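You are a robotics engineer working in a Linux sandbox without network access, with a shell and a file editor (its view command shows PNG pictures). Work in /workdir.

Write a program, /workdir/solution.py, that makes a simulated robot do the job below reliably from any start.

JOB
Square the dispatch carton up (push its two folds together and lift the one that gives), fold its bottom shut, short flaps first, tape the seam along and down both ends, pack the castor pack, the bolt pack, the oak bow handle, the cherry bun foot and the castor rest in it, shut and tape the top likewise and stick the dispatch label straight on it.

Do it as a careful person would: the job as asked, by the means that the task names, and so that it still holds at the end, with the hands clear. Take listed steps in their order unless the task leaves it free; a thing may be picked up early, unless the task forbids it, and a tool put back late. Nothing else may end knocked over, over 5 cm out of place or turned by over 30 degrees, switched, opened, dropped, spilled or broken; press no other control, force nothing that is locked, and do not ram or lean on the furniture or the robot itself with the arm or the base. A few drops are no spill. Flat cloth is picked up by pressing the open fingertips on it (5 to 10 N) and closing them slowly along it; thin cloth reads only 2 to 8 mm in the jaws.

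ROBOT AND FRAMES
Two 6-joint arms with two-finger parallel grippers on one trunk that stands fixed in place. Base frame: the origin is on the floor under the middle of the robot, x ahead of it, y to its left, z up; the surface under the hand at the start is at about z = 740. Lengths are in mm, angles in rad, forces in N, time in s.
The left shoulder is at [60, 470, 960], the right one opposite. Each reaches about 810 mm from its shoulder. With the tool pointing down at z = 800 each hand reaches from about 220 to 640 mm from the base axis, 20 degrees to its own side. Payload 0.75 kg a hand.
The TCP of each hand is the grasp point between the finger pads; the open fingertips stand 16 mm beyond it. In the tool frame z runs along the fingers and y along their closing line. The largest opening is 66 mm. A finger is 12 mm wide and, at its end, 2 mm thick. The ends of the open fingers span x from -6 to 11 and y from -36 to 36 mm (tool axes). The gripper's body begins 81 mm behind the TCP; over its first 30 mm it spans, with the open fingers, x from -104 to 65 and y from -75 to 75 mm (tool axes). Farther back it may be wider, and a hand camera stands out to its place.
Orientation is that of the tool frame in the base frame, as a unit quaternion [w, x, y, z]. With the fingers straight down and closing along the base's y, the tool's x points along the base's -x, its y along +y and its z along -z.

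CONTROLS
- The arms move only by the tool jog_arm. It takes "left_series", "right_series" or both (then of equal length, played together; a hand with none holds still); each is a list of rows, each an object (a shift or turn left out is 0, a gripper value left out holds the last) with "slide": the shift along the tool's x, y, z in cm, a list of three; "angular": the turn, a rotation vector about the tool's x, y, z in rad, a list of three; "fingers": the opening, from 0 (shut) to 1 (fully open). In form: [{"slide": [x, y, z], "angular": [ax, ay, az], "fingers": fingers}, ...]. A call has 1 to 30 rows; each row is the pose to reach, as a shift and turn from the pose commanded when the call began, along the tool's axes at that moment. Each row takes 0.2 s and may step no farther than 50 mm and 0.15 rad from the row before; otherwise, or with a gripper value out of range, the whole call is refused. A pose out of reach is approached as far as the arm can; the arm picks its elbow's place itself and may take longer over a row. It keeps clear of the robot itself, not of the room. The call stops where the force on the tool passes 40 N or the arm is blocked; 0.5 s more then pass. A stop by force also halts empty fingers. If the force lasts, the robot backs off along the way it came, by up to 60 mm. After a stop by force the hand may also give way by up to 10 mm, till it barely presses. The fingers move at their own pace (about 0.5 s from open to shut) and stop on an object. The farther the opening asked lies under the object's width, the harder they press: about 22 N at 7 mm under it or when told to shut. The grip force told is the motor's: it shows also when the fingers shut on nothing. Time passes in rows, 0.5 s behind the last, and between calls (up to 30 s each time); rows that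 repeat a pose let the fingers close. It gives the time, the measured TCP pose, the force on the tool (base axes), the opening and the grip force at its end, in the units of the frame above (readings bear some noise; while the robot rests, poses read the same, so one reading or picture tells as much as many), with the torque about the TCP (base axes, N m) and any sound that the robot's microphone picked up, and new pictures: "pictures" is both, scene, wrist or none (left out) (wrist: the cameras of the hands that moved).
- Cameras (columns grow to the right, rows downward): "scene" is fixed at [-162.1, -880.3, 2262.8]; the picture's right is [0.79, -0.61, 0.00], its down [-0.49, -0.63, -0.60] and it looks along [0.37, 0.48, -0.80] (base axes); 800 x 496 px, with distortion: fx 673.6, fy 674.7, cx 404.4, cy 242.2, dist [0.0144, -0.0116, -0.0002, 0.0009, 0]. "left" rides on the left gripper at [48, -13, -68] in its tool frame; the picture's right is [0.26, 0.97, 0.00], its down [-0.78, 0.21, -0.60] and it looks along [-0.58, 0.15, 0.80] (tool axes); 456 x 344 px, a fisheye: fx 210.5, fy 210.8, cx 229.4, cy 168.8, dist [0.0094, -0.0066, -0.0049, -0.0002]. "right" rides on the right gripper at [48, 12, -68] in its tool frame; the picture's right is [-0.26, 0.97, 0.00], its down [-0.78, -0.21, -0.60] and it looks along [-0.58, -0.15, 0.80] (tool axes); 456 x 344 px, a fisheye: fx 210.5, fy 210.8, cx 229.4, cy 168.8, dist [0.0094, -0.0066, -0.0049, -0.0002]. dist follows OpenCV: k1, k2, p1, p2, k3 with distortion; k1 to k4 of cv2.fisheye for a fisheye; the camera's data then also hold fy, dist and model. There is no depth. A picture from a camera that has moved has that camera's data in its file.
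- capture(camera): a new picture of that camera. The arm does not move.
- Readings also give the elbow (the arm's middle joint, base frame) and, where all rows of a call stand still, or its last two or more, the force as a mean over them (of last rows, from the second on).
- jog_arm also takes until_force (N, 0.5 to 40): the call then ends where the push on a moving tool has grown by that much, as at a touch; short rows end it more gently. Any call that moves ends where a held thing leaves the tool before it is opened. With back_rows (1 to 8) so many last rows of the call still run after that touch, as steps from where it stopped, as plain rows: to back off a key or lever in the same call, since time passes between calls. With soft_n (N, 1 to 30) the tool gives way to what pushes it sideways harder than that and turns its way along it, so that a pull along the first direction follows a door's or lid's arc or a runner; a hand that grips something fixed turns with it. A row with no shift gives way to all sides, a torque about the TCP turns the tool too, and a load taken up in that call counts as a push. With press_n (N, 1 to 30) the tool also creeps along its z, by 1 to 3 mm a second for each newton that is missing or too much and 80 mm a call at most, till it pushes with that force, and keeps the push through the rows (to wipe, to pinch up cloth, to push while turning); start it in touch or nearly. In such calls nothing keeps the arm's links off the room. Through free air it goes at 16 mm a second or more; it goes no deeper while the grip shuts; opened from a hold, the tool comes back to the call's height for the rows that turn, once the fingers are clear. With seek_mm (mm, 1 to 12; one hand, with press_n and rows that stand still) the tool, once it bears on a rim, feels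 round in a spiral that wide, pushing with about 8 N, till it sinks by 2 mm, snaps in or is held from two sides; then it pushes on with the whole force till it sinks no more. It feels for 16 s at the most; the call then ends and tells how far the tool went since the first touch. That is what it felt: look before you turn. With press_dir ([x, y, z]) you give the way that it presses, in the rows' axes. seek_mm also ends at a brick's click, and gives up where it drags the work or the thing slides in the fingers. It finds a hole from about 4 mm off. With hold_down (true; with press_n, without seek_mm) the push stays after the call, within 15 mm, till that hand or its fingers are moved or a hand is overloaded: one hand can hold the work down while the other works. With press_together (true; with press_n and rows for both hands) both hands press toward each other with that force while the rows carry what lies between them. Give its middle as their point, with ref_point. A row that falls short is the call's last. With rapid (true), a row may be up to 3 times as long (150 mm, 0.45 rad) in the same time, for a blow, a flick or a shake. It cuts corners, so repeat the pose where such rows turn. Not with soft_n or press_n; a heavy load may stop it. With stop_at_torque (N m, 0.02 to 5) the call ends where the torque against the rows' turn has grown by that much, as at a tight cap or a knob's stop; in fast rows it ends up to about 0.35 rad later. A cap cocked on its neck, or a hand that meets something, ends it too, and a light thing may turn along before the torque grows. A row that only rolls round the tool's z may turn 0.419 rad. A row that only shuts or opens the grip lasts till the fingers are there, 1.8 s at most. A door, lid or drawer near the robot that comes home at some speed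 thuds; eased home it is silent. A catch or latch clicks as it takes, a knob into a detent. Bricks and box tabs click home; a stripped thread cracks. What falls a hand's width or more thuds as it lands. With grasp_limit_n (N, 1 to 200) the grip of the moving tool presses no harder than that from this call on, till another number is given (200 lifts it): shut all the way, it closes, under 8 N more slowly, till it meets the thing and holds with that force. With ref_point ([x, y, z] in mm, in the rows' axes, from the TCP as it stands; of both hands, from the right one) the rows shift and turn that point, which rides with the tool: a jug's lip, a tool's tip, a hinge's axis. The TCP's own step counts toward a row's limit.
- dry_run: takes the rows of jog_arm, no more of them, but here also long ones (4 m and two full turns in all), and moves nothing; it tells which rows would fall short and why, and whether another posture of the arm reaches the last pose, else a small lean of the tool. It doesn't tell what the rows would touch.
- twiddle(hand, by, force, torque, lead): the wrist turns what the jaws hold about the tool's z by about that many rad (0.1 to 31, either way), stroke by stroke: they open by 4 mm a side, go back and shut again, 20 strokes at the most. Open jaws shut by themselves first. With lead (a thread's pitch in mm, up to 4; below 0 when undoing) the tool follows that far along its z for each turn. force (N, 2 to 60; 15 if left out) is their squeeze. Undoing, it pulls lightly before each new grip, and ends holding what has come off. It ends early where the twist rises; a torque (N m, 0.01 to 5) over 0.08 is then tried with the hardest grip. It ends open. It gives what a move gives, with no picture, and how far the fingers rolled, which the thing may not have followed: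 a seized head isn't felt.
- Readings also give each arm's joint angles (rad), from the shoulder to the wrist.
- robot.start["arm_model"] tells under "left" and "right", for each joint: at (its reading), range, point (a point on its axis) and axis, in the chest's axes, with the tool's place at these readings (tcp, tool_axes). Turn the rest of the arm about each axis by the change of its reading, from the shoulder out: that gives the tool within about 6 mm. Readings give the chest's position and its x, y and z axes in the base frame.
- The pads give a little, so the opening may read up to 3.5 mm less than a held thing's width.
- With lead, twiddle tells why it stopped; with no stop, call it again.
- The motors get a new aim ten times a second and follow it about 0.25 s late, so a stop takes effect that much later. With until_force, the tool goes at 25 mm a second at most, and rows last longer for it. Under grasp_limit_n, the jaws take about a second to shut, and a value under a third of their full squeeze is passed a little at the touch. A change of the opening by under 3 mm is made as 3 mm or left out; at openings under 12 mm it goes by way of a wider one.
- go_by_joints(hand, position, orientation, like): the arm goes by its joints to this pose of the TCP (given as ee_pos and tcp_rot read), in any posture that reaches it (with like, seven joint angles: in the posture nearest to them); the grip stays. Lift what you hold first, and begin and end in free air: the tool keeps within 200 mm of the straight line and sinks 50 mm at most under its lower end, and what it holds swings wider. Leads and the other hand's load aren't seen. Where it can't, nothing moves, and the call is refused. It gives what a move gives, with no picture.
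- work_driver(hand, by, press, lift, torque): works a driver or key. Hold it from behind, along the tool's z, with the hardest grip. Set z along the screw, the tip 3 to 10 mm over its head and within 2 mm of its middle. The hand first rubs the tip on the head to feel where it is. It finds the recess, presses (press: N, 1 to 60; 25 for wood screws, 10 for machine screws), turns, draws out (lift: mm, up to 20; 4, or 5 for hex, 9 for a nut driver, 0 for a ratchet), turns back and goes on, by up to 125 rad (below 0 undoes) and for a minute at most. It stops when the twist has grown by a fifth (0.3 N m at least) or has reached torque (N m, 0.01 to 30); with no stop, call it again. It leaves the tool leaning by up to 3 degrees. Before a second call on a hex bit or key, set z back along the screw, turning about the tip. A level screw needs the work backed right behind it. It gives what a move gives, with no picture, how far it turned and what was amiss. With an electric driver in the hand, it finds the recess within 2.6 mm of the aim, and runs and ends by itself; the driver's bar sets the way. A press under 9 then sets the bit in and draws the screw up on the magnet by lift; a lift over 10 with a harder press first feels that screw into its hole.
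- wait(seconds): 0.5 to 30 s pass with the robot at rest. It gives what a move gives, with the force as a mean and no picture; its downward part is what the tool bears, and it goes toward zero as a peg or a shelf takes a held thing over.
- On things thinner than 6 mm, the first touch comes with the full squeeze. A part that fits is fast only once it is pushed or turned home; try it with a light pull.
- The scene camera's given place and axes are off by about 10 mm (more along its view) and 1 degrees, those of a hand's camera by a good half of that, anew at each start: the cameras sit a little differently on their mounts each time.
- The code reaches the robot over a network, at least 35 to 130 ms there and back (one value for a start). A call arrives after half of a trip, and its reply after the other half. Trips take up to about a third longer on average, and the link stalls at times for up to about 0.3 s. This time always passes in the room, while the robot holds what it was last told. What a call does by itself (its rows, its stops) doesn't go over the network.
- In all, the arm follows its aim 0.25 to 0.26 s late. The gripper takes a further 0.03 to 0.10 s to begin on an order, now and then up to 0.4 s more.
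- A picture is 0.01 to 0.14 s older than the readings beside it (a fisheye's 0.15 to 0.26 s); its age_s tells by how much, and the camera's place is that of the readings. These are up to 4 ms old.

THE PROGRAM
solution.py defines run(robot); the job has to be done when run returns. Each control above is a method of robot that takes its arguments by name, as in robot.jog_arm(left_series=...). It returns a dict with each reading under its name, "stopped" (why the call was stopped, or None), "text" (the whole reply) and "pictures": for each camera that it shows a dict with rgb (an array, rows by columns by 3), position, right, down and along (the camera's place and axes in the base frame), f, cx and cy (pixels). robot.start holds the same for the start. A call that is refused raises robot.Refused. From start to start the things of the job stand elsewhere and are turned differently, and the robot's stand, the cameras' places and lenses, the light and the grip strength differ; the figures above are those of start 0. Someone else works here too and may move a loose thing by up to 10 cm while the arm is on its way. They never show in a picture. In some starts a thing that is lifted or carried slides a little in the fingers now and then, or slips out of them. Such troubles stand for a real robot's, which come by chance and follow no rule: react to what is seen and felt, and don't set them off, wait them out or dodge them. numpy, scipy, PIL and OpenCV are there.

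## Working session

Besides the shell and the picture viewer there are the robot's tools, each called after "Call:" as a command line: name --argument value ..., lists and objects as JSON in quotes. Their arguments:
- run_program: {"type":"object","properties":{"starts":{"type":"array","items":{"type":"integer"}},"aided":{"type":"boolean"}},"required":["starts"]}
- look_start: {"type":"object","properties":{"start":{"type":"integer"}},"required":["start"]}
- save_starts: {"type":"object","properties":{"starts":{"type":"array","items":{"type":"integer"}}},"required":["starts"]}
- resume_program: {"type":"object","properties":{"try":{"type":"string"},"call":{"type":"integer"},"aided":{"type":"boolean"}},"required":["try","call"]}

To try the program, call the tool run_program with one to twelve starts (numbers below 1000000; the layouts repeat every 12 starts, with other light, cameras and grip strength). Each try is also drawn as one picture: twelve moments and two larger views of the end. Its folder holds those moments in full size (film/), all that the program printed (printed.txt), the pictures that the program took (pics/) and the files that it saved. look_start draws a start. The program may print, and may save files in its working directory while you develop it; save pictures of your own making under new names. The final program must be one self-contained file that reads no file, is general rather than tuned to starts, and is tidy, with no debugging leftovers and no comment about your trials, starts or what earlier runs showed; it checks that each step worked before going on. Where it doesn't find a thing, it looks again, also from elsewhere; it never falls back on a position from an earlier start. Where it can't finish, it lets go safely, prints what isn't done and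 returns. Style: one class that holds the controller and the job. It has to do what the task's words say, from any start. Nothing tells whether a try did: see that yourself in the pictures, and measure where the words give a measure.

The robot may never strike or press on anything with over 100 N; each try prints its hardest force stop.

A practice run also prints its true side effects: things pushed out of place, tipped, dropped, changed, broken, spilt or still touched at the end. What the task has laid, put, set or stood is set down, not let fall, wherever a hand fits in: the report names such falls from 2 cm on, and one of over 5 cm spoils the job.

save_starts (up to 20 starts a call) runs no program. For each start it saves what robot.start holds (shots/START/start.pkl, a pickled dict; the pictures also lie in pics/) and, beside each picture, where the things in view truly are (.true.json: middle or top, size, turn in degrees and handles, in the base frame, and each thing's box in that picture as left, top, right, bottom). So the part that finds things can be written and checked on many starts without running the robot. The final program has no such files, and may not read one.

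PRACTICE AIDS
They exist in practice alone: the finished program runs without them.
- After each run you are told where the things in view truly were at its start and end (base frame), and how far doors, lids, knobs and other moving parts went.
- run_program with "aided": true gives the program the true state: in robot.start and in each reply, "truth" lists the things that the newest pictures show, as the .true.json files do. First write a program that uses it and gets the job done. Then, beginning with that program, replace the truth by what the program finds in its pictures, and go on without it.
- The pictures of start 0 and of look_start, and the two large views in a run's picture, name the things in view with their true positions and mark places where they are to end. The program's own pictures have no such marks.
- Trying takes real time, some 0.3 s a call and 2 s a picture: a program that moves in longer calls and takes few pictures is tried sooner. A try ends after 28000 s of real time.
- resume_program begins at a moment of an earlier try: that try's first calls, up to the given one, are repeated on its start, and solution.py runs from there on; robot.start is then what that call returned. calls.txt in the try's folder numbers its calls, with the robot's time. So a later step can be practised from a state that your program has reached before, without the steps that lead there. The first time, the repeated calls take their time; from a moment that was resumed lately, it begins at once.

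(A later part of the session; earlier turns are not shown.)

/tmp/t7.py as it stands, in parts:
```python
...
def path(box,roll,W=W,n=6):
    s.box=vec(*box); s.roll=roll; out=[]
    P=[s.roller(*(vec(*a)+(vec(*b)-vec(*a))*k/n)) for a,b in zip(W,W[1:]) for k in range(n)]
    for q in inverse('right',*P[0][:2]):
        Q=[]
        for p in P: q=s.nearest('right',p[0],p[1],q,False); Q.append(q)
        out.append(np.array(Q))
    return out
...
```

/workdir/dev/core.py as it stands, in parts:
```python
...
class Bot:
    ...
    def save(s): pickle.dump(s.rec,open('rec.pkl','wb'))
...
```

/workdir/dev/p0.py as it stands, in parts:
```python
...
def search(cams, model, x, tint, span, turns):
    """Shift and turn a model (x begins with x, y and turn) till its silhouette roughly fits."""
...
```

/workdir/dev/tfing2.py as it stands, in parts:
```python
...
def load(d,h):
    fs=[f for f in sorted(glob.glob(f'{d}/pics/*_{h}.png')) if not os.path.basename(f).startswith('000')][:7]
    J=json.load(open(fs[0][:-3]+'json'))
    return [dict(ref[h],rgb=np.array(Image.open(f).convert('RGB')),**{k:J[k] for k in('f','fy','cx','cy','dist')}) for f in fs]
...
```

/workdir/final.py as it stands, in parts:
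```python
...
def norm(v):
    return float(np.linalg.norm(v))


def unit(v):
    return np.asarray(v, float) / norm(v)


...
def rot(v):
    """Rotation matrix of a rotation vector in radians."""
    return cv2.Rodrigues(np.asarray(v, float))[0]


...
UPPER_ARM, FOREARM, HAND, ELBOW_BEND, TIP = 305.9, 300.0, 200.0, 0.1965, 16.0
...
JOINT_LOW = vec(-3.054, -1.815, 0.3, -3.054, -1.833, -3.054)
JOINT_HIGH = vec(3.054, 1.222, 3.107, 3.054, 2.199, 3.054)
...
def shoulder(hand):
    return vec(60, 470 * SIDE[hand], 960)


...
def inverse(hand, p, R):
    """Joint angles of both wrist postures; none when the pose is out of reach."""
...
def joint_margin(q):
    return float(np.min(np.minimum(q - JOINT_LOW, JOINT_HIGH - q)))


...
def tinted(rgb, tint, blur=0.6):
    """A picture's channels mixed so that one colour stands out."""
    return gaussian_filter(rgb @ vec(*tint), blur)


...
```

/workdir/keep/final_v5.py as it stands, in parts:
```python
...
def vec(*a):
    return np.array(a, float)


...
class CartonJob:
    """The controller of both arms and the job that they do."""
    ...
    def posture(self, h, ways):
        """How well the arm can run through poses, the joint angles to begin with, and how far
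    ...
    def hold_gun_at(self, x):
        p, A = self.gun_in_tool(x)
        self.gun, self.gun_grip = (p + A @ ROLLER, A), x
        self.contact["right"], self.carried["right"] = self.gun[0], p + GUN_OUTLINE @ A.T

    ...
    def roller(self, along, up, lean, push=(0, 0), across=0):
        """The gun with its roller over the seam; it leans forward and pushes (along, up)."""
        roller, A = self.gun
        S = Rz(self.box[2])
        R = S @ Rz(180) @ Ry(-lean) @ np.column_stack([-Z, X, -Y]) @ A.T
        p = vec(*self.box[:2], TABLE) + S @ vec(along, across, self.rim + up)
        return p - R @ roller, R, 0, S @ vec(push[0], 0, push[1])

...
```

```bash
cd /workdir && grep -n "GUN_GRIP\|^BENCH\|BENCH =\|ROLLER" dev/p0.py; python3 - <<'E'
import glob,re,numpy as np
# gun seat at course start and box pose, over all aided logs since run 097
rows=[]
for d in sorted(glob.glob('runs/*/log.txt')):
    if int(d[5:8])<97: continue
    L=open(d).read().split('\n'); box=None
    for i,l in enumerate(L):
        m=re.match(r'\s+fit \d+ \[(.*?)\]',l)
        if m: box=[float(x) for x in m.group(1).split()]
        if 'astride' in l:
            g=next((x for x in L[i+1:i+4] if 'in hand' in x),None)
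            g0=next((x for x in L[i-1:i-8:-1] if 'in hand' in x),None)
            if g and g0 and box: rows.append((d[5:-8],box[:3],[float(x) for x in re.search(r'\[(.*?)\]',g0).group(1).split()][2],[float(x) for x in re.search(r'\[(.*?)\]',g).group(1).split()][:3]))
for r in rows: print(r)
E
```

```text
329:BENCH = vec(420, -80, 136)          # where it is taped
391:HUB, ROLLER, HANDLE = lathe((38, 20), (38, 21)) + vec(78, 28, 0), vec(180, -33, 0), 22.0
393:GUN_GRIP = vec(0, 6, 56, 0, 0)      # as gun_in_tool takes it
('097_start60', [414.8, -87.0, 133.9], 55.8, [-0.7, 9.7, 55.1])
('097_start60', [410.0, -84.6, 137.8], 55.6, [1.3, 7.5, 54.5])
('097_start61', [418.9, -88.6, 135.6], 57.2, [-1.1, 5.0, 56.5])
('097_start61', [410.7, -91.7, 138.0], 57.5, [-2.1, 4.6, 55.7])
('097_start62', [415.3, -85.0, 135.8], 54.4, [-1.1, 14.8, 53.3])
('097_start62', [415.0, -83.4, 137.2], 54.2, [-0.6, 13.8, 53.6])
('097_start63', [414.5, -92.4, 137.2], 54.5, [-0.8, 5.0, 54.5])
('097_start63', [415.2, -89.8, 136.7], 53.8, [-1.1, 6.2, 54.2])
('097_start63', [418.2, -93.5, 136.9], 53.6, [-0.9, 4.9, 54.5])
('097_start64', [407.9, -90.1, 135.5], 54.2, [-1.7, 7.9, 53.6])
('097_start64', [415.8, -86.7, 136.0], 53.1, [-1.5, 8.4, 52.8])
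('097_start65', [409.5, -88.4, 135.3], 57.5, [0.0, 6.4, 55.4])
('097_start65', [413.8, -85.4, 137.6], 57.4, [0.3, 7.8, 55.2])
('097_start66', [416.7, -89.4, 135.0], 55.7, [-2.3, 10.1, 54.6])
('097_start66', [414.6, -87.4, 136.7], 55.6, [3.6, 11.8, 51.8])
('097_start67', [414.8, -90.7, 136.6], 47.0, [0.4, 7.9, 43.8])
('097_start67', [413.8, -94.2, 137.4], 47.1, [0.8, 6.9, 43.8])
('097_start68', [409.9, -87.2, 135.5], 55.2, [-1.4, 6.2, 55.6])
('097_start68', [411.3, -89.7, 136.6], 54.5, [1.2, 6.7, 54.2])
('097_start69', [415.4, -88.5, 134.3], 58.4, [0.5, 6.5, 57.5])
('097_start69', [413.0, -88.1, 136.1], 57.9, [-0.2, 5.9, 57.4])
('097_start70', [413.0, -91.3, 133.0], 55.4, [-0.7, 7.5, 55.3])
('097_start70', [413.2, -85.9, 135.8], 55.2, [-1.1, 7.8, 54.5])
('097_start71', [414.0, -87.0, 135.5], 55.3, [0.7, 9.2, 54.6])
('097_start71', [414.8, -88.9, 135.9], 53.4, [1.8, 10.5, 52.9])
('097_start71', [414.6, -81.7, 136.5], 54.6, [1.6, 9.1, 53.4])
('097_start71', [418.3, -86.1, 136.4], 54.5, [1.0, 8.4, 53.3])
('098_start71', [416.6, -83.7, 136.9], 51.6, [1.9, 12.0, 50.3])
('099_start71', [417.6, -85.0, 136.7], 53.1, [0.7, 11.7, 51.9])
('104_start75', [415.1, -87.7, 136.8], 55.8, [-0.4, 6.2, 54.6])
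('104_start75', [415.0, -88.2, 136.9], 55.6, [-0.6, 6.7, 55.6])
('104_start76', [414.1, -88.9, 133.9], 52.8, [0.8, 7.0, 50.1])
('104_start76', [413.8, -90.2, 135.5], 50.3, [2.5, 7.7, 47.8])
('104_start78', [412.3, -90.2, 135.4], 59.8, [-0.9, 5.4, 57.1])
('104_start78', [414.2, -89.6, 136.7], 58.6, [-0.7, 8.1, 56.9])
('117_start112', [410.5, -91.7, 133.7], 53.6, [-3.7, 10.8, 51.4])
('117_start112', [411.5, -89.7, 136.1], 58.2, [-2.7, 5.8, 55.3])
('117_start115', [414.9, -90.5, 136.9], 55.4, [-1.7, 4.4, 55.8])
('119_start123', [414.0, -87.3, 138.4], 48.7, [-0.6, 10.2, 45.2])
('119_start123', [416.8, -90.3, 139.4], 48.6, [4.8, 10.5, 40.8])
('119_start123', [418.4, -92.2, 139.7], 48.0, [2.1, 10.2, 43.5])
('119_start123', [420.8, -95.2, 139.8], 49.0, [0.0, 10.1, 45.7])
('119_start123', [419.4, -95.3, 139.8], 48.3, [3.3, 9.9, 42.4])
('119_start131', [414.7, -89.4, 134.7], 53.9, [-2.2, 11.6, 53.2])
('119_start131', [415.7, -85.1, 136.5], 53.4, [-1.7, 11.2, 53.7])
('119_start131', [416.4, -84.4, 136.6], 53.0, [-0.9, 12.5, 52.9])
('119_start131', [419.8, -88.5, 137.1], 53.7, [-2.5, 11.5, 52.8])
```

```bash
cd /workdir && cat > /tmp/reach.py <<'E'
import sys,pickle,numpy as np
sys.path.insert(0,'/workdir/keep'); import final_v5 as S
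from final_v5 import *
class R: start=pickle.load(open('/workdir/shots/3/start.pkl','rb'))
s=CartonJob(R()); 
sn=pickle.load(open('/workdir/runs/119_start123/snaps/'+sorted(__import__('os').listdir('/workdir/runs/119_start123/snaps'),key=lambda f:int(f[:-4]))[-30],'rb')) if 0 else None
def marg(box,gam,lean,roll,ahead=2,across=10):
    s.box=vec(*box); s.roll=roll; s.hold_gun_at(vec(ahead,across,gam,0,0))
    out=[]
    for ways in ([(-185,-10,-40),(-153,-52,lean),(-135,-52,lean),(-135,-2,lean),(-120,16,-5)],[(-120,16,-5),(-60,13,20),(60,13,25),(140,-5,62),(135,-48,62),(170,20,30)]):
        c=[s.roller(*w) for w in ways]; m=s.posture('right',c)[2]; out.append(m if m>-5 else -1)
    return out
if __name__=='__main__':
  for box in [(414,-88,136),(419,-93,139.7),(410,-82,136),(404,-78,136),(414,-88,132),(414,-88,140)]:
    for roll in (180,0):
        print(box,roll,' | '.join(f'g{g} '+' '.join('%5.2f'%marg(box,g,l,roll)[0] for l in(-53,-46,-40))+' e%5.2f'%marg(box,g,-40,roll)[1] for g in (40,45,50,55,60)))
E
python3 /tmp/reach.py
```

```text
(414, -88, 136) 180 g40 -1.00 -1.00 -1.00 e-1.00 | g45  0.25  0.25  0.25 e 0.25 | g50  0.25  0.25  0.25 e 0.25 | g55  0.25  0.25  0.25 e 0.25 | g60  0.25  0.25  0.25 e 0.25
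(414, -88, 136) 0 g40  0.10  0.25  0.25 e 0.14 | g45  0.18  0.25  0.25 e 0.22 | g50  0.23  0.25  0.25 e 0.25 | g55  0.25  0.25  0.25 e 0.25 | g60  0.25  0.25  0.25 e 0.25
(419, -93, 139.7) 180 g40 -1.00 -1.00 -1.00 e 0.25 | g45 -1.00 -1.00 -1.00 e 0.25 | g50  0.03  0.03  0.03 e 0.25 | g55  0.25  0.25  0.25 e 0.25 | g60  0.25  0.25  0.25 e 0.25
(419, -93, 139.7) 0 g40 -1.00 -1.00 -1.00 e 0.25 | g45 -0.05  0.14  0.14 e 0.25 | g50  0.08  0.22  0.25 e 0.25 | g55  0.15  0.25  0.25 e 0.25 | g60  0.20  0.25  0.25 e 0.25
(410, -82, 136) 180 g40 -0.02 -0.02 -0.02 e-1.00 | g45  0.25  0.25  0.25 e 0.24 | g50  0.25  0.25  0.25 e 0.25 | g55  0.25  0.25  0.25 e 0.25 | g60  0.25  0.25  0.25 e 0.25
(410, -82, 136) 0 g40  0.12  0.25  0.25 e 0.09 | g45  0.20  0.25  0.25 e 0.19 | g50  0.25  0.25  0.25 e 0.25 | g55  0.25  0.25  0.25 e 0.25 | g60  0.25  0.25  0.25 e 0.25
(404, -78, 136) 180 g40  0.18  0.18  0.18 e-1.00 | g45  0.25  0.25  0.25 e 0.15 | g50  0.25  0.25  0.25 e 0.25 | g55  0.25  0.25  0.25 e 0.25 | g60  0.25  0.25  0.25 e 0.25
(404, -78, 136) 0 g40  0.16  0.25  0.25 e 0.04 | g45  0.22  0.25  0.25 e 0.17 | g50  0.25  0.25  0.25 e 0.24 | g55  0.25  0.25  0.25 e 0.25 | g60  0.25  0.25  0.25 e 0.25
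(414, -88, 132) 180 g40  0.25  0.25  0.25 e-1.00 | g45  0.25  0.25  0.25 e-1.00 | g50  0.25  0.25  0.25 e 0.21 | g55  0.25  0.25  0.25 e 0.25 | g60  0.25  0.25  0.25 e 0.25
(414, -88, 132) 0 g40  0.24  0.25  0.25 e-1.00 | g45  0.25  0.25  0.25 e 0.06 | g50  0.25  0.25  0.25 e 0.16 | g55  0.25  0.25  0.25 e 0.23 | g60  0.25  0.25  0.25 e 0.25
(414, -88, 140) 180 g40 -1.00 -1.00 -1.00 e 0.25 | g45 -1.00 -1.00 -1.00 e 0.25 | g50  0.13  0.13  0.13 e 0.25 | g55  0.25  0.25  0.25 e 0.25 | g60  0.25  0.25  0.25 e 0.25
(414, -88, 140) 0 g40 -1.00 -1.00 -1.00 e 0.25 | g45 -0.01  0.17  0.17 e 0.25 | g50  0.10  0.24  0.25 e 0.25 | g55  0.17  0.25  0.25 e 0.25 | g60  0.21  0.25  0.25 e 0.25
```

```bash
cd /workdir && cat > /tmp/reach2.py <<'E'
import sys; sys.path.insert(0,'/tmp')
from reach import *
W=[(-185,-10,-40),(-172,-25,-45),(-155,-15,-45),(-153,-52,-53),(-135,-52,-53),(-135,-2,-53),(-135,7,-40),(-134,14,-20),(-124,32,-5),(-60,13,20),(100,13,35),(126,12,56),(140,-5,62),(168,-9,62),(135,-48,62),(135,-50,34),(165,-50,35),(170,20,30)]
print(' '*28,' '.join('%4d,%3d'%(w[0],w[2]) for w in W))
for box in [(414,-88,136),(419,-93,139.7),(414,-88,132)]:
  for roll in (180,0):
    for g in (40,45,55):
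        s.box=vec(*box); s.roll=roll; s.hold_gun_at(vec(2,10,g,0,0)); o=[]
        q=None
        s.hold_gun_at(vec(2,10,g,0,0))
        for w in W:
            p,R_=s.roller(*w)[:2]; sol=inverse('right',p,R_)
            sol=[k for k in sol if k[4]>0] or sol
            if not sol: o.append('    --  '); continue
            k=max(sol,key=joint_margin); j=np.argmin(np.minimum(k-JOINT_LOW,JOINT_HIGH-k)); o.append('%5.2f j%d'%(joint_margin(k),j+1))
        print('%-18s %3d g%d'%(box,roll,g),' '.join(o))
E
python3 /tmp/reach2.py
```

```text
                             -185,-40 -172,-45 -155,-45 -153,-53 -135,-53 -135,-53 -135,-40 -134,-20 -124, -5  -60, 20  100, 35  126, 56  140, 62  168, 62  135, 62  135, 34  165, 35  170, 30
(414, -88, 136)    180 g40     --    0.09 j3  0.29 j3  0.18 j2  0.28 j2  0.30 j2  0.46 j3  0.67 j3  0.77 j3  1.06 j3  0.69 j3  0.24 j3     --       --    0.21 j2  0.68 j2  0.58 j2  0.33 j3
(414, -88, 136)    180 g45  0.32 j3  0.35 j2  0.43 j2  0.29 j2  0.36 j2  0.40 j2  0.57 j2  0.80 j3  0.89 j3  1.12 j2  0.82 j2  0.47 j2  0.31 j2     --    0.32 j2  0.74 j2  0.65 j2  0.54 j3
(414, -88, 136)    180 g55  0.53 j2  0.50 j2  0.56 j2  0.41 j2  0.46 j2  0.52 j2  0.69 j2  0.91 j2  1.07 j2  1.19 j2  0.92 j2  0.62 j2  0.49 j2  0.38 j2  0.46 j2  0.82 j2  0.74 j2  0.81 j2
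(414, -88, 136)      0 g40  0.28 j2  0.22 j2  0.30 j2  0.10 j2  0.17 j2  0.25 j2  0.47 j2  0.76 j2  0.94 j2  1.05 j2  0.74 j2  0.36 j2  0.16 j2     --    0.14 j2  0.63 j2  0.54 j2  0.64 j2
(414, -88, 136)      0 g45  0.35 j2  0.30 j2  0.37 j2  0.18 j2  0.24 j2  0.32 j2  0.53 j2  0.80 j2  0.98 j2  1.08 j2  0.79 j2  0.43 j2  0.26 j2  0.11 j2  0.22 j2  0.67 j2  0.59 j2  0.70 j2
(414, -88, 136)      0 g55  0.46 j2  0.40 j2  0.46 j2  0.28 j2  0.32 j2  0.41 j2  0.60 j2  0.86 j2  1.03 j2  1.13 j2  0.86 j2  0.54 j2  0.39 j2  0.30 j2  0.33 j2  0.72 j2  0.65 j2  0.78 j2
(419, -93, 139.7)  180 g40     --       --       --       --       --       --       --    0.47 j3  0.66 j3  1.07 j3  0.84 j3  0.54 j2  0.40 j2  0.23 j3  0.39 j2  0.78 j2  0.70 j2  0.59 j3
(419, -93, 139.7)  180 g45     --       --   -0.02 j3     --    0.18 j2  0.05 j3  0.34 j3  0.64 j3  0.79 j3  1.13 j2  0.90 j2  0.61 j2  0.48 j2  0.38 j2  0.46 j2  0.83 j2  0.75 j2  0.74 j3
(419, -93, 139.7)  180 g55  0.37 j2  0.34 j2  0.42 j2  0.28 j2  0.34 j2  0.39 j2  0.57 j2  0.83 j2  1.00 j2  1.20 j2  0.99 j2  0.73 j2  0.61 j2  0.53 j2  0.57 j2  0.90 j2  0.83 j2  0.91 j2
(419, -93, 139.7)    0 g40     --       --    0.00 j3     --   -0.08 j2     --    0.33 j2  0.67 j2  0.88 j2  1.06 j2  0.82 j2  0.49 j2  0.34 j2  0.23 j2  0.29 j2  0.71 j2  0.64 j2  0.75 j2
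(419, -93, 139.7)    0 g45  0.14 j2  0.08 j2  0.21 j2 -0.05 j2  0.08 j2  0.15 j2  0.41 j2  0.72 j2  0.92 j2  1.09 j2  0.86 j2  0.55 j2  0.40 j2  0.31 j2  0.34 j2  0.74 j2  0.68 j2  0.80 j2
(419, -93, 139.7)    0 g55  0.33 j2  0.27 j2  0.34 j2  0.15 j2  0.21 j2  0.30 j2  0.51 j2  0.78 j2  0.98 j2  1.13 j2  0.93 j2  0.63 j2  0.50 j2  0.42 j2  0.43 j2  0.79 j2  0.73 j2  0.87 j2
(414, -88, 132)    180 g40  0.44 j3  0.43 j2  0.49 j2  0.36 j2  0.41 j2  0.46 j2  0.63 j2  0.81 j3  0.86 j3  1.04 j3  0.52 j3     --       --       --       --    0.58 j2  0.37 j3     --  
(414, -88, 132)    180 g45  0.53 j2  0.50 j2  0.56 j2  0.42 j2  0.47 j2  0.52 j2  0.69 j2  0.91 j2  0.97 j3  1.11 j2  0.69 j3  0.09 j3     --       --    0.07 j3  0.65 j2  0.54 j2  0.29 j3
(414, -88, 132)    180 g55  0.65 j2  0.60 j2  0.66 j2  0.51 j2  0.56 j2  0.62 j2  0.78 j2  0.99 j2  1.12 j2  1.19 j2  0.84 j2  0.51 j2  0.36 j2  0.13 j3  0.35 j2  0.74 j2  0.65 j2  0.67 j3
(414, -88, 132)      0 g40  0.42 j2  0.36 j2  0.43 j2  0.24 j2  0.29 j2  0.37 j2  0.58 j2  0.84 j2  1.00 j2  1.04 j2  0.66 j2  0.18 j2     --       --       --    0.55 j2  0.44 j2  0.53 j3
(414, -88, 132)      0 g45  0.48 j2  0.42 j2  0.47 j2  0.29 j2  0.34 j2  0.42 j2  0.62 j2  0.87 j2  1.03 j2  1.08 j2  0.72 j2  0.30 j2  0.06 j2     --    0.06 j2  0.59 j2  0.50 j2  0.61 j2
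(414, -88, 132)      0 g55  0.55 j2  0.49 j2  0.54 j2  0.37 j2  0.40 j2  0.50 j2  0.69 j2  0.93 j2  1.08 j2  1.12 j2  0.79 j2  0.44 j2  0.28 j2  0.15 j2  0.23 j2  0.65 j2  0.57 j2  0.70 j2
```

```bash
cd /workdir && cat > /tmp/reach3.py <<'E'
import sys; sys.path.insert(0,'/tmp')
from reach import *
W=[(-185,-10,-40),(-155,-15,-45),(-153,-52,-53),(-135,-52,-53),(-135,-2,-53),(-135,7,-40),(126,12,56),(140,-5,62),(168,-9,62),(135,-48,62),(135,-50,34),(170,20,30)]
print(' '*28,' '.join('%8d,%3d'%(w[0],w[2]) for w in W))
for box in [(414,-88,136),(419,-93,139.7),(414,-88,132),(420,-80,143)]:
  for roll in (180,0):
    for g in (40,45,55):
        s.box=vec(*box); s.roll=roll; s.hold_gun_at(vec(2,10,g,0,0)); o=[]
        for w in W:
            p,R_=s.roller(*w)[:2]; c=p+R_@s.gun[0]; arm=s.gun[0]+HAND*Z; d0=norm(c-R_@arm-shoulder('right'))
            for k in range(20):
                if norm(c-R_@arm-shoulder('right'))<596: break
                R_=rot(np.radians(1)*unit(np.cross(shoulder('right')-c,R_@arm)))@R_
            sol=inverse('right',c-R_@s.gun[0],R_); m=max(map(joint_margin,sol)) if sol else -1
            o.append('%3.0f %2d %5.2f'%(d0,k,m))
        print('%-18s %3d g%d'%(box,roll,g),'|'.join(o))
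E
python3 /tmp/reach3.py
```

```text
                                 -185,-40     -155,-45     -153,-53     -135,-53     -135,-53     -135,-40      126, 56      140, 62      168, 62      135, 62      135, 34      170, 30
(414, -88, 136)    180 g40 609  3  0.32|594  0  0.29|596  0  0.18|583  0  0.28|592  0  0.30|582  0  0.46|597  1  0.34|608  3  0.32|627  6  0.29|595  0  0.21|548  0  0.68|592  0  0.33
(414, -88, 136)    180 g45 593  0  0.32|577  0  0.43|579  0  0.29|566  0  0.36|576  0  0.40|565  0  0.57|580  0  0.47|591  0  0.31|610  3  0.28|578  0  0.32|532  0  0.74|575  0  0.54
(414, -88, 136)    180 g55 560  0  0.53|544  0  0.56|546  0  0.41|533  0  0.46|542  0  0.52|532  0  0.69|545  0  0.62|556  0  0.49|576  0  0.38|544  0  0.46|498  0  0.82|541  0  0.81
(414, -88, 136)      0 g40 588  0  0.28|576  0  0.30|589  0  0.10|576  0  0.17|578  0  0.25|558  0  0.47|575  0  0.36|593  0  0.16|613  4  0.18|586  0  0.14|522  0  0.63|555  0  0.64
(414, -88, 136)      0 g45 572  0  0.35|560  0  0.37|573  0  0.18|560  0  0.24|562  0  0.32|541  0  0.53|558  0  0.43|576  0  0.26|597  1  0.16|570  0  0.22|506  0  0.67|539  0  0.70
(414, -88, 136)      0 g55 542  0  0.46|529  0  0.46|542  0  0.28|529  0  0.32|530  0  0.41|510  0  0.60|525  0  0.54|543  0  0.39|563  0  0.30|537  0  0.33|474  0  0.72|506  0  0.78
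(419, -93, 139.7)  180 g40 637  8  0.33|622  5  0.30|625  6  0.22|611  3  0.19|621  5  0.29|608  3  0.34|570  0  0.54|579  0  0.40|597  1  0.31|566  0  0.39|526  0  0.78|570  0  0.59
(419, -93, 139.7)  180 g45 621  5  0.31|605  2  0.29|609  3  0.20|595  0  0.18|604  2  0.28|591  0  0.34|553  0  0.61|562  0  0.48|580  0  0.38|549  0  0.46|509  0  0.83|553  0  0.74
(419, -93, 139.7)  180 g55 588  0  0.37|573  0  0.42|576  0  0.28|562  0  0.34|571  0  0.39|558  0  0.57|518  0  0.73|527  0  0.61|546  0  0.53|515  0  0.57|476  0  0.90|519  0  0.91
(419, -93, 139.7)    0 g40 617  4  0.23|605  2  0.19|618  4  0.05|605  2  0.07|607  3  0.17|584  0  0.33|547  0  0.49|564  0  0.34|583  0  0.23|557  0  0.29|498  0  0.71|532  0  0.75
(419, -93, 139.7)    0 g45 601  1  0.20|589  0  0.21|603  2  0.07|589  0  0.08|591  0  0.15|568  0  0.41|530  0  0.55|547  0  0.40|566  0  0.31|540  0  0.34|482  0  0.74|515  0  0.80
(419, -93, 139.7)    0 g55 571  0  0.33|558  0  0.34|572  0  0.15|559  0  0.21|559  0  0.30|537  0  0.51|497  0  0.63|513  0  0.50|533  0  0.42|507  0  0.43|450  0  0.79|483  0  0.87
(414, -88, 132)    180 g40 584  0  0.44|569  0  0.49|568  0  0.36|556  0  0.41|566  0  0.46|559  0  0.63|620  5  0.32|633  7  0.29|653 11  0.31|621  5  0.24|568  0  0.58|611  3  0.30
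(414, -88, 132)    180 g45 567  0  0.53|552  0  0.56|552  0  0.42|539  0  0.47|549  0  0.52|542  0  0.69|603  2  0.33|616  4  0.29|636  8  0.30|604  2  0.23|551  0  0.65|594  0  0.29
(414, -88, 132)    180 g55 534  0  0.65|518  0  0.66|519  0  0.51|506  0  0.56|516  0  0.62|508  0  0.78|569  0  0.51|581  0  0.36|602  2  0.28|570  0  0.35|518  0  0.74|561  0  0.67
(414, -88, 132)      0 g40 562  0  0.42|550  0  0.43|561  0  0.24|549  0  0.29|552  0  0.37|533  0  0.58|599  1  0.23|619  5  0.19|640  8  0.16|612  3  0.08|542  0  0.55|576  0  0.53
(414, -88, 132)      0 g45 546  0  0.48|534  0  0.47|545  0  0.29|533  0  0.34|535  0  0.42|517  0  0.62|583  0  0.30|602  2  0.17|623  5  0.14|596  0  0.06|526  0  0.59|559  0  0.61
(414, -88, 132)      0 g55 515  0  0.55|503  0  0.54|515  0  0.37|502  0  0.40|503  0  0.50|485  0  0.69|549  0  0.44|569  0  0.28|590  0  0.15|563  0  0.23|496  0  0.65|527  0  0.70
(420, -80, 143)    180 g40 659 12  0.35|644  9  0.31|648 10  0.23|634  7  0.20|643  9  0.29|629  6  0.28|562  0  0.58|570  0  0.45|588  0  0.34|557  0  0.44|522  0  0.80|565  0  0.63
(420, -80, 143)    180 g45 643  9  0.33|627  6  0.30|631  7  0.21|618  4  0.18|626  6  0.28|612  3  0.27|545  0  0.65|553  0  0.53|570  0  0.44|540  0  0.50|504  0  0.84|548  0  0.78
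(420, -80, 143)    180 g55 610  3  0.30|595  0  0.27|599  1  0.16|585  0  0.22|593  0  0.25|579  0  0.46|510  0  0.76|518  0  0.64|536  0  0.57|506  0  0.60|471  0  0.92|514  0  0.93
(420, -80, 143)      0 g40 639  8  0.25|628  6  0.20|641  8  0.06|628  6  0.08|630  6  0.13|606  2  0.25|539  0  0.52|554  0  0.38|573  0  0.28|548  0  0.33|493  0  0.73|527  0  0.77
(420, -80, 143)      0 g45 624  5  0.21|612  3  0.17|626  6  0.08|612  3  0.04|614  4  0.15|590  0  0.27|522  0  0.58|537  0  0.44|556  0  0.35|531  0  0.38|477  0  0.76|510  0  0.82
(420, -80, 143)      0 g55 594  0  0.18|581  0  0.23|595  0  0.01|581  0  0.10|582  0  0.18|559  0  0.41|488  0  0.66|504  0  0.52|522  0  0.46|498  0  0.46|446  0  0.81|477  0  0.88
```

```bash
cd /workdir && awk '/fold_long_flaps/{c++} c>=1' runs/119_start131/log.txt | grep -E 'in hand|!!|seal|astride|true|glow|>>' | cut -c1-150 | sed -n '1,140p'
```

```text
   in hand [-1.8 11.  53.9  1.5 -0. ] 0.93 [-309.5   95.   -67.9]
109 measured g57 tw-1.2 true [-316.  102.  -65.] model [-309.   95.  -68.] F [ 0.9 -0.3 -6. ]
   astride 6
   in hand [-2.2 11.6 53.2  1.1 -0. ] 0.89 [-185.6   -3.7   -3.1]
116 measured g56 tw-0.9 true [-178.    5.    2.] model [-186.   -4.   -3.] F [ 4.4  3.7 -4.7]
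117 (-153, -52, -53) g56 tw-0.6 true [-148.    4.  -43.] model [-153.   -4.  -48.] F [-0.5 -0.4 -2.5]
  >> 118 heard: rip
118 (-135, -50, -53) g56 tw-0.5 true [-135.    5.  -47.] model [-140.   -3.  -51.] F [-10.1  -3.5  -5.4]
  >> 119 heard: rip
119 (-135, -2, -53) g57 tw0.1 true [-121.    3.   15.] model [-125.   -6.   12.] F [-2.2  0.6 -4.7]
120 (-134, 14, -20) g56 tw0.2 true [-116.    1.   24.] model [-120.   -5.   22.] F [-2.9 -4.5 -3.1]
121 (-124, 17, -5) g56 tw-0.8 true [-103.    1.   18.] model [-111.   -3.   18.] F [-0.5 -4.5 -2.9]
   in hand [-1.5 11.4 53.6  1.4 -0. ] 0.89 [-111.6   -1.8   16.7]
122 measured g56 tw-0.3 true [-105.    3.   18.] model [-111.   -2.   17.] F [-0.5 -4.5 -2.9]
  >> 123 heard: rip, rip
123 (-65, 13, 20) g57 tw0.1 true [-55.   6.  13.] model [-60.   1.  12.] F [-1.3  0.6  8. ]
   in hand [ 0.4  9.  57.1  1.3 -0.1] 0.74 [-60.5   9.5  11.5]
124 measured g56 tw-0.3 true [-53.   4.  12.] model [-60.   9.  11.] F [-1.3  0.6  8. ]
  >> 127 heard: rip, rip
127 (20, 13, 23) g58 tw0.7 true [31. -0. 12.] model [27. -1. 10.] F [-1.2  1.9  7. ]
   in hand [ 2.   6.2 61.5  2.5 -1.9] 0.74 [21.7 11.5 10.3]
128 measured g58 tw0.7 true [31. -0. 12.] model [26. 10.  9.] F [-1.2  1.9  7. ]
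  >> 129 heard: rip, rip
129 (100, 13, 35) g60 tw1.2 true [114.  -1.  12.] model [110.   3.   7.] F [-3.3  3.6  2.8]
   in hand [ 0.8  6.4 63.3  3.2 -2.7] 0.76 [104.4  10.2  11.2]
130 measured g60 tw1.2 true [114.  -1.  12.] model [111.   9.   8.] F [-3.3  3.6  2.8]
131 (135, 4, 62) g61 tw-0.8 true [150.  -2.  -5.] model [141.   4.  -3.] F [-3.   4.7 -4.5]
132 (136, -9, 62) g61 tw-1.0 true [147.  -3. -15.] model [139.   1. -13.] F [ 0.7 -0.8 -2.4]
   in hand [ 0.9  6.8 63.4  1.3 -1.6] 0.86 [138.1   2.5 -12.1]
133 measured g61 tw-1.0 true [147.  -3. -16.] model [139.   2. -13.] F [ 0.7 -0.8 -2.4]
  >> 134 heard: rip
134 (135, np.float64(-42.78), 62) g69 tw-13.3 true [137.  -0. -70.] model [100. -16. -40.] F [ 5.2 -1.  -1.9]
  >> 135 heard: snap
135 (135, np.float64(-44.78), 52) g68 tw-14.0 true [141.  -1. -68.] model [ 98. -15. -42.] F [ 7.1 -4.5 -3.1]
136 (170, 20, 30) g65 tw-11.2 true [207.   6.  13.] model [167.  -1.  20.] F [ 0.9 -0.2 -5.3]
   in hand [ 1.7 12.8 40.3 -0.1 -1. ] 0.97 [-424.1   49.4    4.5]
140 measured g41 tw-1.4 true [-429.   50.    2.] model [-424.   50.    4.] F [-0.   0.4 -2.1]
   glow [35. 33. 33. 33. 32. 31. 31. 32. 33. 31. 29. 35. 35. 32. 36. 34. 35.]
[153] seal t=295.9 C[359, -150, 876] y-46 t90 a=88.8 babo=90 fbo=90 lbo=90 rbo=90 
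   in hand [-1.7 11.  53.4  1.4 -0. ] 0.95 [-305.8  108.7   13.4]
315 measured g57 tw-1.0 true [-318.  115.   18.] model [-306.  109.   13.] F [-0.4 -0.3 -6.9]
   astride 5
   in hand [-1.7 11.2 53.7  1.  -0.4] 0.89 [-185.9    1.1   -4.3]
322 measured g56 tw-1.2 true [-181.    8.    1.] model [-186.    1.   -4.] F [ 4.1  3.7 -3.3]
323 (-153, -52, -53) g56 tw-1.4 true [-150.    3.  -41.] model [-155.   -4.  -47.] F [ 5.   2.9 -3.9]
  >> 324 heard: rip
324 (-135, -50, -53) g56 tw-0.6 true [-134.    4.  -47.] model [-137.   -3.  -51.] F [-7.4 -2.7 -7.1]
  >> 325 heard: rip, rip
325 (-135, -2, -53) g56 tw0.4 true [-119.    0.   13.] model [-121.   -7.   11.] F [-0.3  0.  -4.6]
326 (-134, 14, -20) g57 tw-0.3 true [-119.    2.   21.] model [-122.   -6.   19.] F [-2.9 -3.3 -4.1]
327 (-124, 17, -5) g57 tw-0.6 true [-107.    4.   17.] model [-111.   -4.   16.] F [-2.6 -4.2 -4.9]
   in hand [-1.3 11.1 54.   1.8 -0.1] 0.89 [-113.7   -2.7   15.2]
328 measured g57 tw-0.6 true [-107.    4.   17.] model [-111.   -3.   16.] F [-2.6 -4.2 -4.9]
  >> 329 heard: rip, rip
329 (-65, 13, 20) g56 tw0.0 true [-55.   5.  11.] model [-57.   2.  12.] F [-1.1 -0.1  7.9]
   in hand [ 0.3  9.2 57.2  1.4 -0.4] 0.77 [-58.7   9.8  11.4]
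330 measured g56 tw0.0 true [-55.   5.  11.] model [-57.  10.  11.] F [-1.1 -0.1  7.9]
  >> 333 heard: rip, rip
333 (20, 13, 23) g58 tw0.3 true [28.  1. 11.] model [27.  0. 10.] F [-1.7  1.5  5.8]
   in hand [ 0.4  9.  57.9  2.1 -0.3] 0.73 [23.6  2.6 10.5]
334 measured g58 tw0.3 true [28.  1. 11.] model [27.  2. 10.] F [-1.7  1.5  5.8]
  >> 335 heard: rip, rip
335 (100, 13, 35) g58 tw0.5 true [111.   1.  11.] model [110.   2.   9.] F [-2.3  2.7  3.8]
  !! the tape gun is wrenched in the hand
  >> 341 heard: snap
   in hand [ 0.8 11.8 45.5  1.4 -0. ] 0.93 [-420.8   67.5  101.1]
346 measured g47 tw-0.9 true [-429.   69.  102.] model [-421.   68.  101.] F [-1.5 -3.7 -4.5]
   in hand [-0.4 11.7 53.   1.5 -0. ] 0.95 [-302.3  111.9   12.4]
361 measured g56 tw-0.5 true [-312.  112.   16.] model [-302.  112.   12.] F [ 0.1 -0.4 -5.2]
   astride 5
   in hand [-0.9 12.5 52.9  1.  -0. ] 0.89 [-186.3   -0.9   -3.9]
368 measured g55 tw-1.3 true [-177.    3.    2.] model [-186.   -1.   -4.] F [ 4.2  3.8 -3.8]
369 (-153, -52, -53) g56 tw-1.1 true [-145.    4.  -43.] model [-154.   -3.  -49.] F [ 5.1  3.3 -3.4]
  >> 370 heard: rip, snap, rip
370 (-135, -50, -53) g56 tw0.2 true [-134.    5.  -50.] model [-141.   -2.  -52.] F [-10.3  -3.4  -6.5]
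  >> 371 heard: rip
371 (-135, -2, -53) g55 tw3.4 true [-134.   -1.   -3.] model [-137.   -6.    5.] F [-5.9  0.2 -5.4]
  >> 372 heard: rip
372 (-134, 14, -20) g55 tw-0.0 true [-113.   -4.   21.] model [-121.   -7.   20.] F [-4.5 -3.  -4.5]
373 (-124, 17, -5) g56 tw-0.2 true [-103.    1.   17.] model [-111.   -3.   17.] F [-2.6 -3.7 -4.3]
   in hand [ 1.3 11.2 54.9  1.3 -0. ] 0.93 [-111.7    2.4   15. ]
374 measured g55 tw-0.6 true [-102.    0.   17.] model [-111.    2.   15.] F [-2.6 -3.7 -4.3]
  >> 375 heard: rip, rip
375 (-65, 13, 20) g56 tw-0.6 true [-46.   0.  11.] model [-56.   2.  11.] F [-0.9 -0.9  6.5]
   in hand [ 2.  10.6 56.1  1.2  0. ] 0.84 [-56.9   5.   10.7]
376 measured g56 tw-0.2 true [-47.  -1.  11.] model [-56.   5.  11.] F [-0.9 -0.9  6.5]
  >> 379 heard: rip
379 (20, 13, 23) g57 tw0.1 true [31. -2. 11.] model [25.  0. 10.] F [-1.4  1.2  6.5]
   in hand [ 2.  10.3 57.   1.6 -0.3] 0.75 [23.6  3.  10.7]
380 measured g57 tw0.1 true [31. -2. 11.] model [25.  3. 10.] F [-1.4  1.2  6.5]
  >> 381 heard: rip, rip
381 (100, 13, 35) g58 tw0.4 true [115.  -1.  11.] model [110.   1.  10.] F [-2.1  2.5  3.5]
  !! the tape gun is wrenched in the hand
  >> 387 heard: snap
   in hand [ 0.5 12.  52.7  2.  -0. ] 0.93 [-412.1   68.9  123.7]
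392 measured g56 tw-0.8 true [-421.   69.  133.] model [-412.   69.  124.] F [-1.5 -3.3 -4.3]
   in hand [-2.  11.  53.7  1.7 -0. ] 0.92 [-296.1  111.7   14.9]
407 measured g57 tw-0.9 true [-307.  113.   17.] model [-296.  112.   15.] F [ 0.4  0.1 -5.4]
   astride 5
   in hand [-2.5 11.5 52.8  1.2 -0. ] 0.86 [-185.9   -2.6   -4.4]
414 measured g56 tw-1.0 true [-175.    6.   -0.] model [-186.   -3.   -4.] F [ 4.5  4.1 -3.5]
415 (-153, -52, -53) g56 tw-1.6 true [-144.    4.  -39.] model [-155.   -4.  -47.] F [ 3.5  1.9 -2.4]
  >> 416 heard: rip
416 (-135, -50, -53) g56 tw0.2 true [-134.    5.  -48.] model [-142.   -2.  -51.] F [-10.7  -3.4  -6.1]
  >> 417 heard: rip
417 (-135, -2, -53) g56 tw5.2 true [-134.    3.   -9.] model [-136.   -5.    3.] F [-6.7  0.2 -6. ]
  >> 418 heard: rip
418 (-134, 14, -20) g54 tw-0.4 true [-111.   -7.   18.] model [-122.   -7.   19.] F [-2.9 -4.4 -4.4]
419 (-124, 17, -5) g54 tw-0.4 true [-100.   -4.   15.] model [-111.   -4.   16.] F [-2.2 -4.7 -4. ]
   in hand [ 1.3 10.4 53.7  1.   0. ] 0.93 [-110.    -2.1   12.9]
420 measured g54 tw-0.3 true [-100.   -4.   14.] model [-110.   -2.   13.] F [-2.2 -4.7 -4. ]
  >> 421 heard: rip, rip
421 (-65, 13, 20) g55 tw-0.1 true [-47.  -2.  11.] model [-58.  -0.  11.] F [-1.7 -2.3  7.8]
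   in hand [ 1.8  9.8 54.5  1.2  0. ] 0.84 [-57.6   1.9  10.8]
422 measured g55 tw-0.1 true [-47.  -2.  11.] model [-58.   2.  11.] F [-1.7 -2.3  7.8]
  >> 425 heard: rip
425 (20, 13, 23) g55 tw0.3 true [36. -5. 11.] model [27. -1. 10.] F [-1.8  2.3  7.9]
   in hand [ 2.3  9.4 54.8  2.2  0.1] 0.80 [23.6 -0.1 10.4]
426 measured g55 tw0.3 true [36. -5. 11.] model [27. -0. 10.] F [-1.8  2.3  7.9]
  >> 427 heard: rip, rip
427 (100, 13, 35) g56 tw0.8 true [118.  -2.  11.] model [109.   1.  10.] F [-1.9  2.6  3.3]
   in hand [ 2.6  8.6 54.9  2.7 -0. ] 0.64 [104.4   0.5  11.4]
428 measured g56 tw0.8 true [118.  -2.  11.] model [109.   0.   9.] F [-1.9  2.6  3.3]
429 (135, 4, 62) g56 tw-0.6 true [153.   1.  -6.] model [142.   2.  -3.] F [-4.7  3.8 -3.7]
430 (136, -9, 62) g56 tw-0.3 true [151.  -2. -13.] model [141.  -0. -11.] F [ 0.3  0.1 -2.9]
   in hand [ 1.2 10.5 54.6  0.6 -1.1] 0.75 [142.8   1.1 -11.1]
431 measured g55 tw-0.2 true [150.  -4. -12.] model [142.   0. -10.] F [ 0.3  0.1 -2.9]
  >> 432 heard: rip, snap, rip
432 (135, np.float64(-42.3075), 62) g67 tw-14.5 true [142.  14. -73.] model [ 95. -13. -40.] F [ 4.6  0.7 -2.1]
  >> 433 heard: snap
433 (135, np.float64(-44.3075), 52) g66 tw-13.8 true [143.  15. -66.] model [ 94. -13. -41.] F [ 5.8 -4.5 -4.5]
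434 (170, 20, 30) g59 tw-9.4 true [206.   5.  11.] model [167.  -1.  19.] F [ 1.2 -0.3 -5.6]
   in hand [ 3.  13.2 41.1 -2.4 -2.7] 0.91 [-413.5   83.8   92.6]
438 measured g40 tw-3.4 true [-411.   86.   84.] model [-414.   85.   91.] F [-0.2 -0.3 -2.5]
   glow [34. 37. 35. 34. 33. 33. 31. 33. 34. 34. 33. 20. 22. 24. 32. 32. 32.]
[451] seal t=873.0 C[488, -30, 792] y-43 t90 a=88.8 bat=90 ft=90 lt=90 rt=90 
```

```bash
cd /workdir && grep -B2 "wrenched" runs/*/log.txt | grep -v Trace | cut -c1-150 | grep -v '^--' | grep -v heard | head -40; sed -n '/^def tinted/,/^def lying/p' dev/p0.py | head -150; grep -n "^RED\|RED =\|RED,\|^TAN\|STOCK" dev/p0.py
```

```text
runs/119_start131/log.txt-335 (100, 13, 35) g58 tw0.5 true [111.   1.  11.] model [110.   2.   9.] F [-2.3  2.7  3.8]
runs/119_start131/log.txt:  !! the tape gun is wrenched in the hand
runs/119_start131/log.txt-381 (100, 13, 35) g58 tw0.4 true [115.  -1.  11.] model [110.   1.  10.] F [-2.1  2.5  3.5]
runs/119_start131/log.txt:  !! the tape gun is wrenched in the hand
def tinted(rgb, tint, blur=0.6):
    """A picture's channels mixed so that one colour stands out."""
    return gaussian_filter(rgb @ vec(*tint), blur)


def outline(cam, solids, spacing):
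    """Points on the silhouette of convex solids: the weights that mix the solids' corners into
    them, their directions and their outward normals."""
    def seen(points):
        local = (points - cam["p"]) @ facing
        return local[:, :2] / np.maximum(local[:, 2:], 1)

    corners, first, hulls, rows = np.vstack(solids), 0, [], []
    facing = axes(corners.mean(0) - cam["p"], cam["R"][:, 1])
    for solid in solids:
        hull = first + cv2.convexHull(seen(solid).astype(np.float32), returnPoints=False)[:, 0]
        first += len(solid)
        ring = seen(corners[hull])
        out = (np.roll(ring, -1, 0) - ring) @ [[0, -1], [1, 0]]
        out /= np.linalg.norm(out, axis=1, keepdims=True) + 1e-9
        hulls.append((out, (out * ring).sum(1)))
        ahead = spacing / 2
        for a, b, normal in zip(hull, np.roll(hull, -1), out):
            length = norm(corners[b] - corners[a])
            marks = np.arange(ahead, length, spacing)
            rows += [(a, b, mark / length, *normal) for mark in marks]
            ahead += len(marks) * spacing - length
    rows = np.array(rows)
    A, B = np.eye(first)[rows[:, :2].astype(int).T]
    W, N = A + rows[:, 2:3] * (B - A), rows[:, 3:] @ facing[:, :2].T
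    free = np.all([(seen(W @ corners + N * step) @ out.T > limit).any(1)
                   for out, limit in hulls for step in (0.2, 5)], 0)
    T = (B - A) @ corners
    return W[free], (T / np.linalg.norm(T, axis=1, keepdims=True))[free], N[free]


def search(cams, model, x, tint, span, turns):
    """Shift and turn a model (x begins with x, y and turn) till its silhouette roughly fits."""
    shifts = grid(*[np.linspace(-span, span, 13)] * 2, [0])
    images = [tinted(cam["rgb"], tint, 1 + span / 40) for cam in cams]
    best = []
    for turn in turns:
        solids, score = model(x + turn * np.eye(len(x))[2]), 0
        for cam, image in zip(cams, images):
            W, T, N = outline(cam, solids, 6 + span / 5)
            score += contrast(cam, np.minimum(image, 110), cam["mask"], W @ np.vstack(solids) + shifts[:, None],
                              T, N, 2 + span / 15)
        best.append((score.max(), *shifts[score.argmax(), :2], turn))
    return x + np.r_[max(best)[1:], np.zeros(len(x) - 3)]


def fit(cams, model, x, tint, spread, reaches=(8, 4, 3), spacing=7):
    """Parameters that lay a model's silhouette on the pictures, and the share that agrees."""
    images, start = [tinted(cam["rgb"], tint) for cam in cams], x
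    for reach in reaches:
        solids, found, count = model(x), [], 0
        for cam, image in zip(cams, images):
            W, T, N = outline(cam, solids, spacing)
            U, n, ok, seen = find_edges(cam, image, cam["mask"], W @ np.vstack(solids), T, N, reach)
            found.append((cam, W[ok], U[ok], n[ok]))
            count += max(seen.sum(), len(W) / 3)

        def misses(x, found=found):
            corners = np.vstack(model(x))
            return np.concatenate([((project(cam, W @ corners) - U) * n).sum(1) for cam, W, U, n in found])

        x = least_squares(lambda x: np.r_[misses(x), (x - start) / spread], x, loss="cauchy",
                          f_scale=reach / 3, max_nfev=10).x
    slack = [1.2 + 1.5 * cam["f"] / np.linalg.norm(W @ np.vstack(solids) - cam["p"], axis=1) for cam, W, _, _ in found]
    return x, np.sum(np.abs(misses(x)) < np.concatenate(slack)) / count


# ---------------------------------------------------------------- the things

LENGTH, WIDTH, HEIGHT, FLAP, BOARD = 240.0, 170.0, 101.0, 85.0, 3.5
REACH = 136.0                       # from the walls' middle to the edge of a straight flap
CENTRE_HEIGHT = {0: 53.0, 90: 88.5, 180: REACH, 270: 88.5}      # by the roll about the seam
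TAN, RED = (1, 0, -1), (1, -1.5, 0)
VIEWS = ((320, 170, 1130, 0), (300, 170, 1010, -70), (340, 120, 1030, -50), (470, 260, 1020, 5),
         (430, 290, 960, 10), (460, 280, 1000, 85), (290, 240, 1150, 105))     # eye and heading
MIDDLE = vec(390, -10, 90)          # x, y and heading of the seam where the carton is turned over
BENCH = vec(420, -80, 136)          # where it is taped
DESK = vec(405, -50, 134)           # and where it is labelled


def block(a, b, c):
    return grid([-a / 2, a / 2], [-b / 2, b / 2], [0, c])


def lathe(*rings):
    return np.array([(r * cosd(a), r * sind(a), z) for r, z in rings for a in range(0, 360, 15)])


def lying(shape, x, height=TABLE):
325:TAN, RED = (1, 0, -1), (1, -1.5, 0)
392:STOCK = np.vstack([grid([-60, 15 - a], [b - 10, 10 - b], [c - 17, 17 - c]) for a, b, c in 5 - 5 * np.eye(3)])
```

```bash
cd /workdir && python3 - <<'E'
import pickle,sys,numpy as np,cv2
sys.path.insert(0,'keep'); import final_v5 as S
from PIL import Image
ims=[]
for n in (322,330,336,382):
    v,_,_=pickle.load(open(f'runs/119_start131/views/{n}_r.pkl','rb'))
    t=S.tinted(v['rgb'],S.RED); t=np.clip(128+2*t,0,255).astype(np.uint8)
    ims.append(np.vstack([v['rgb'][:240],np.dstack([t[:240]]*3)]))
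Image.fromarray(np.hstack(ims)).save('/tmp/q.png')
E
```

```text
(no output)
```

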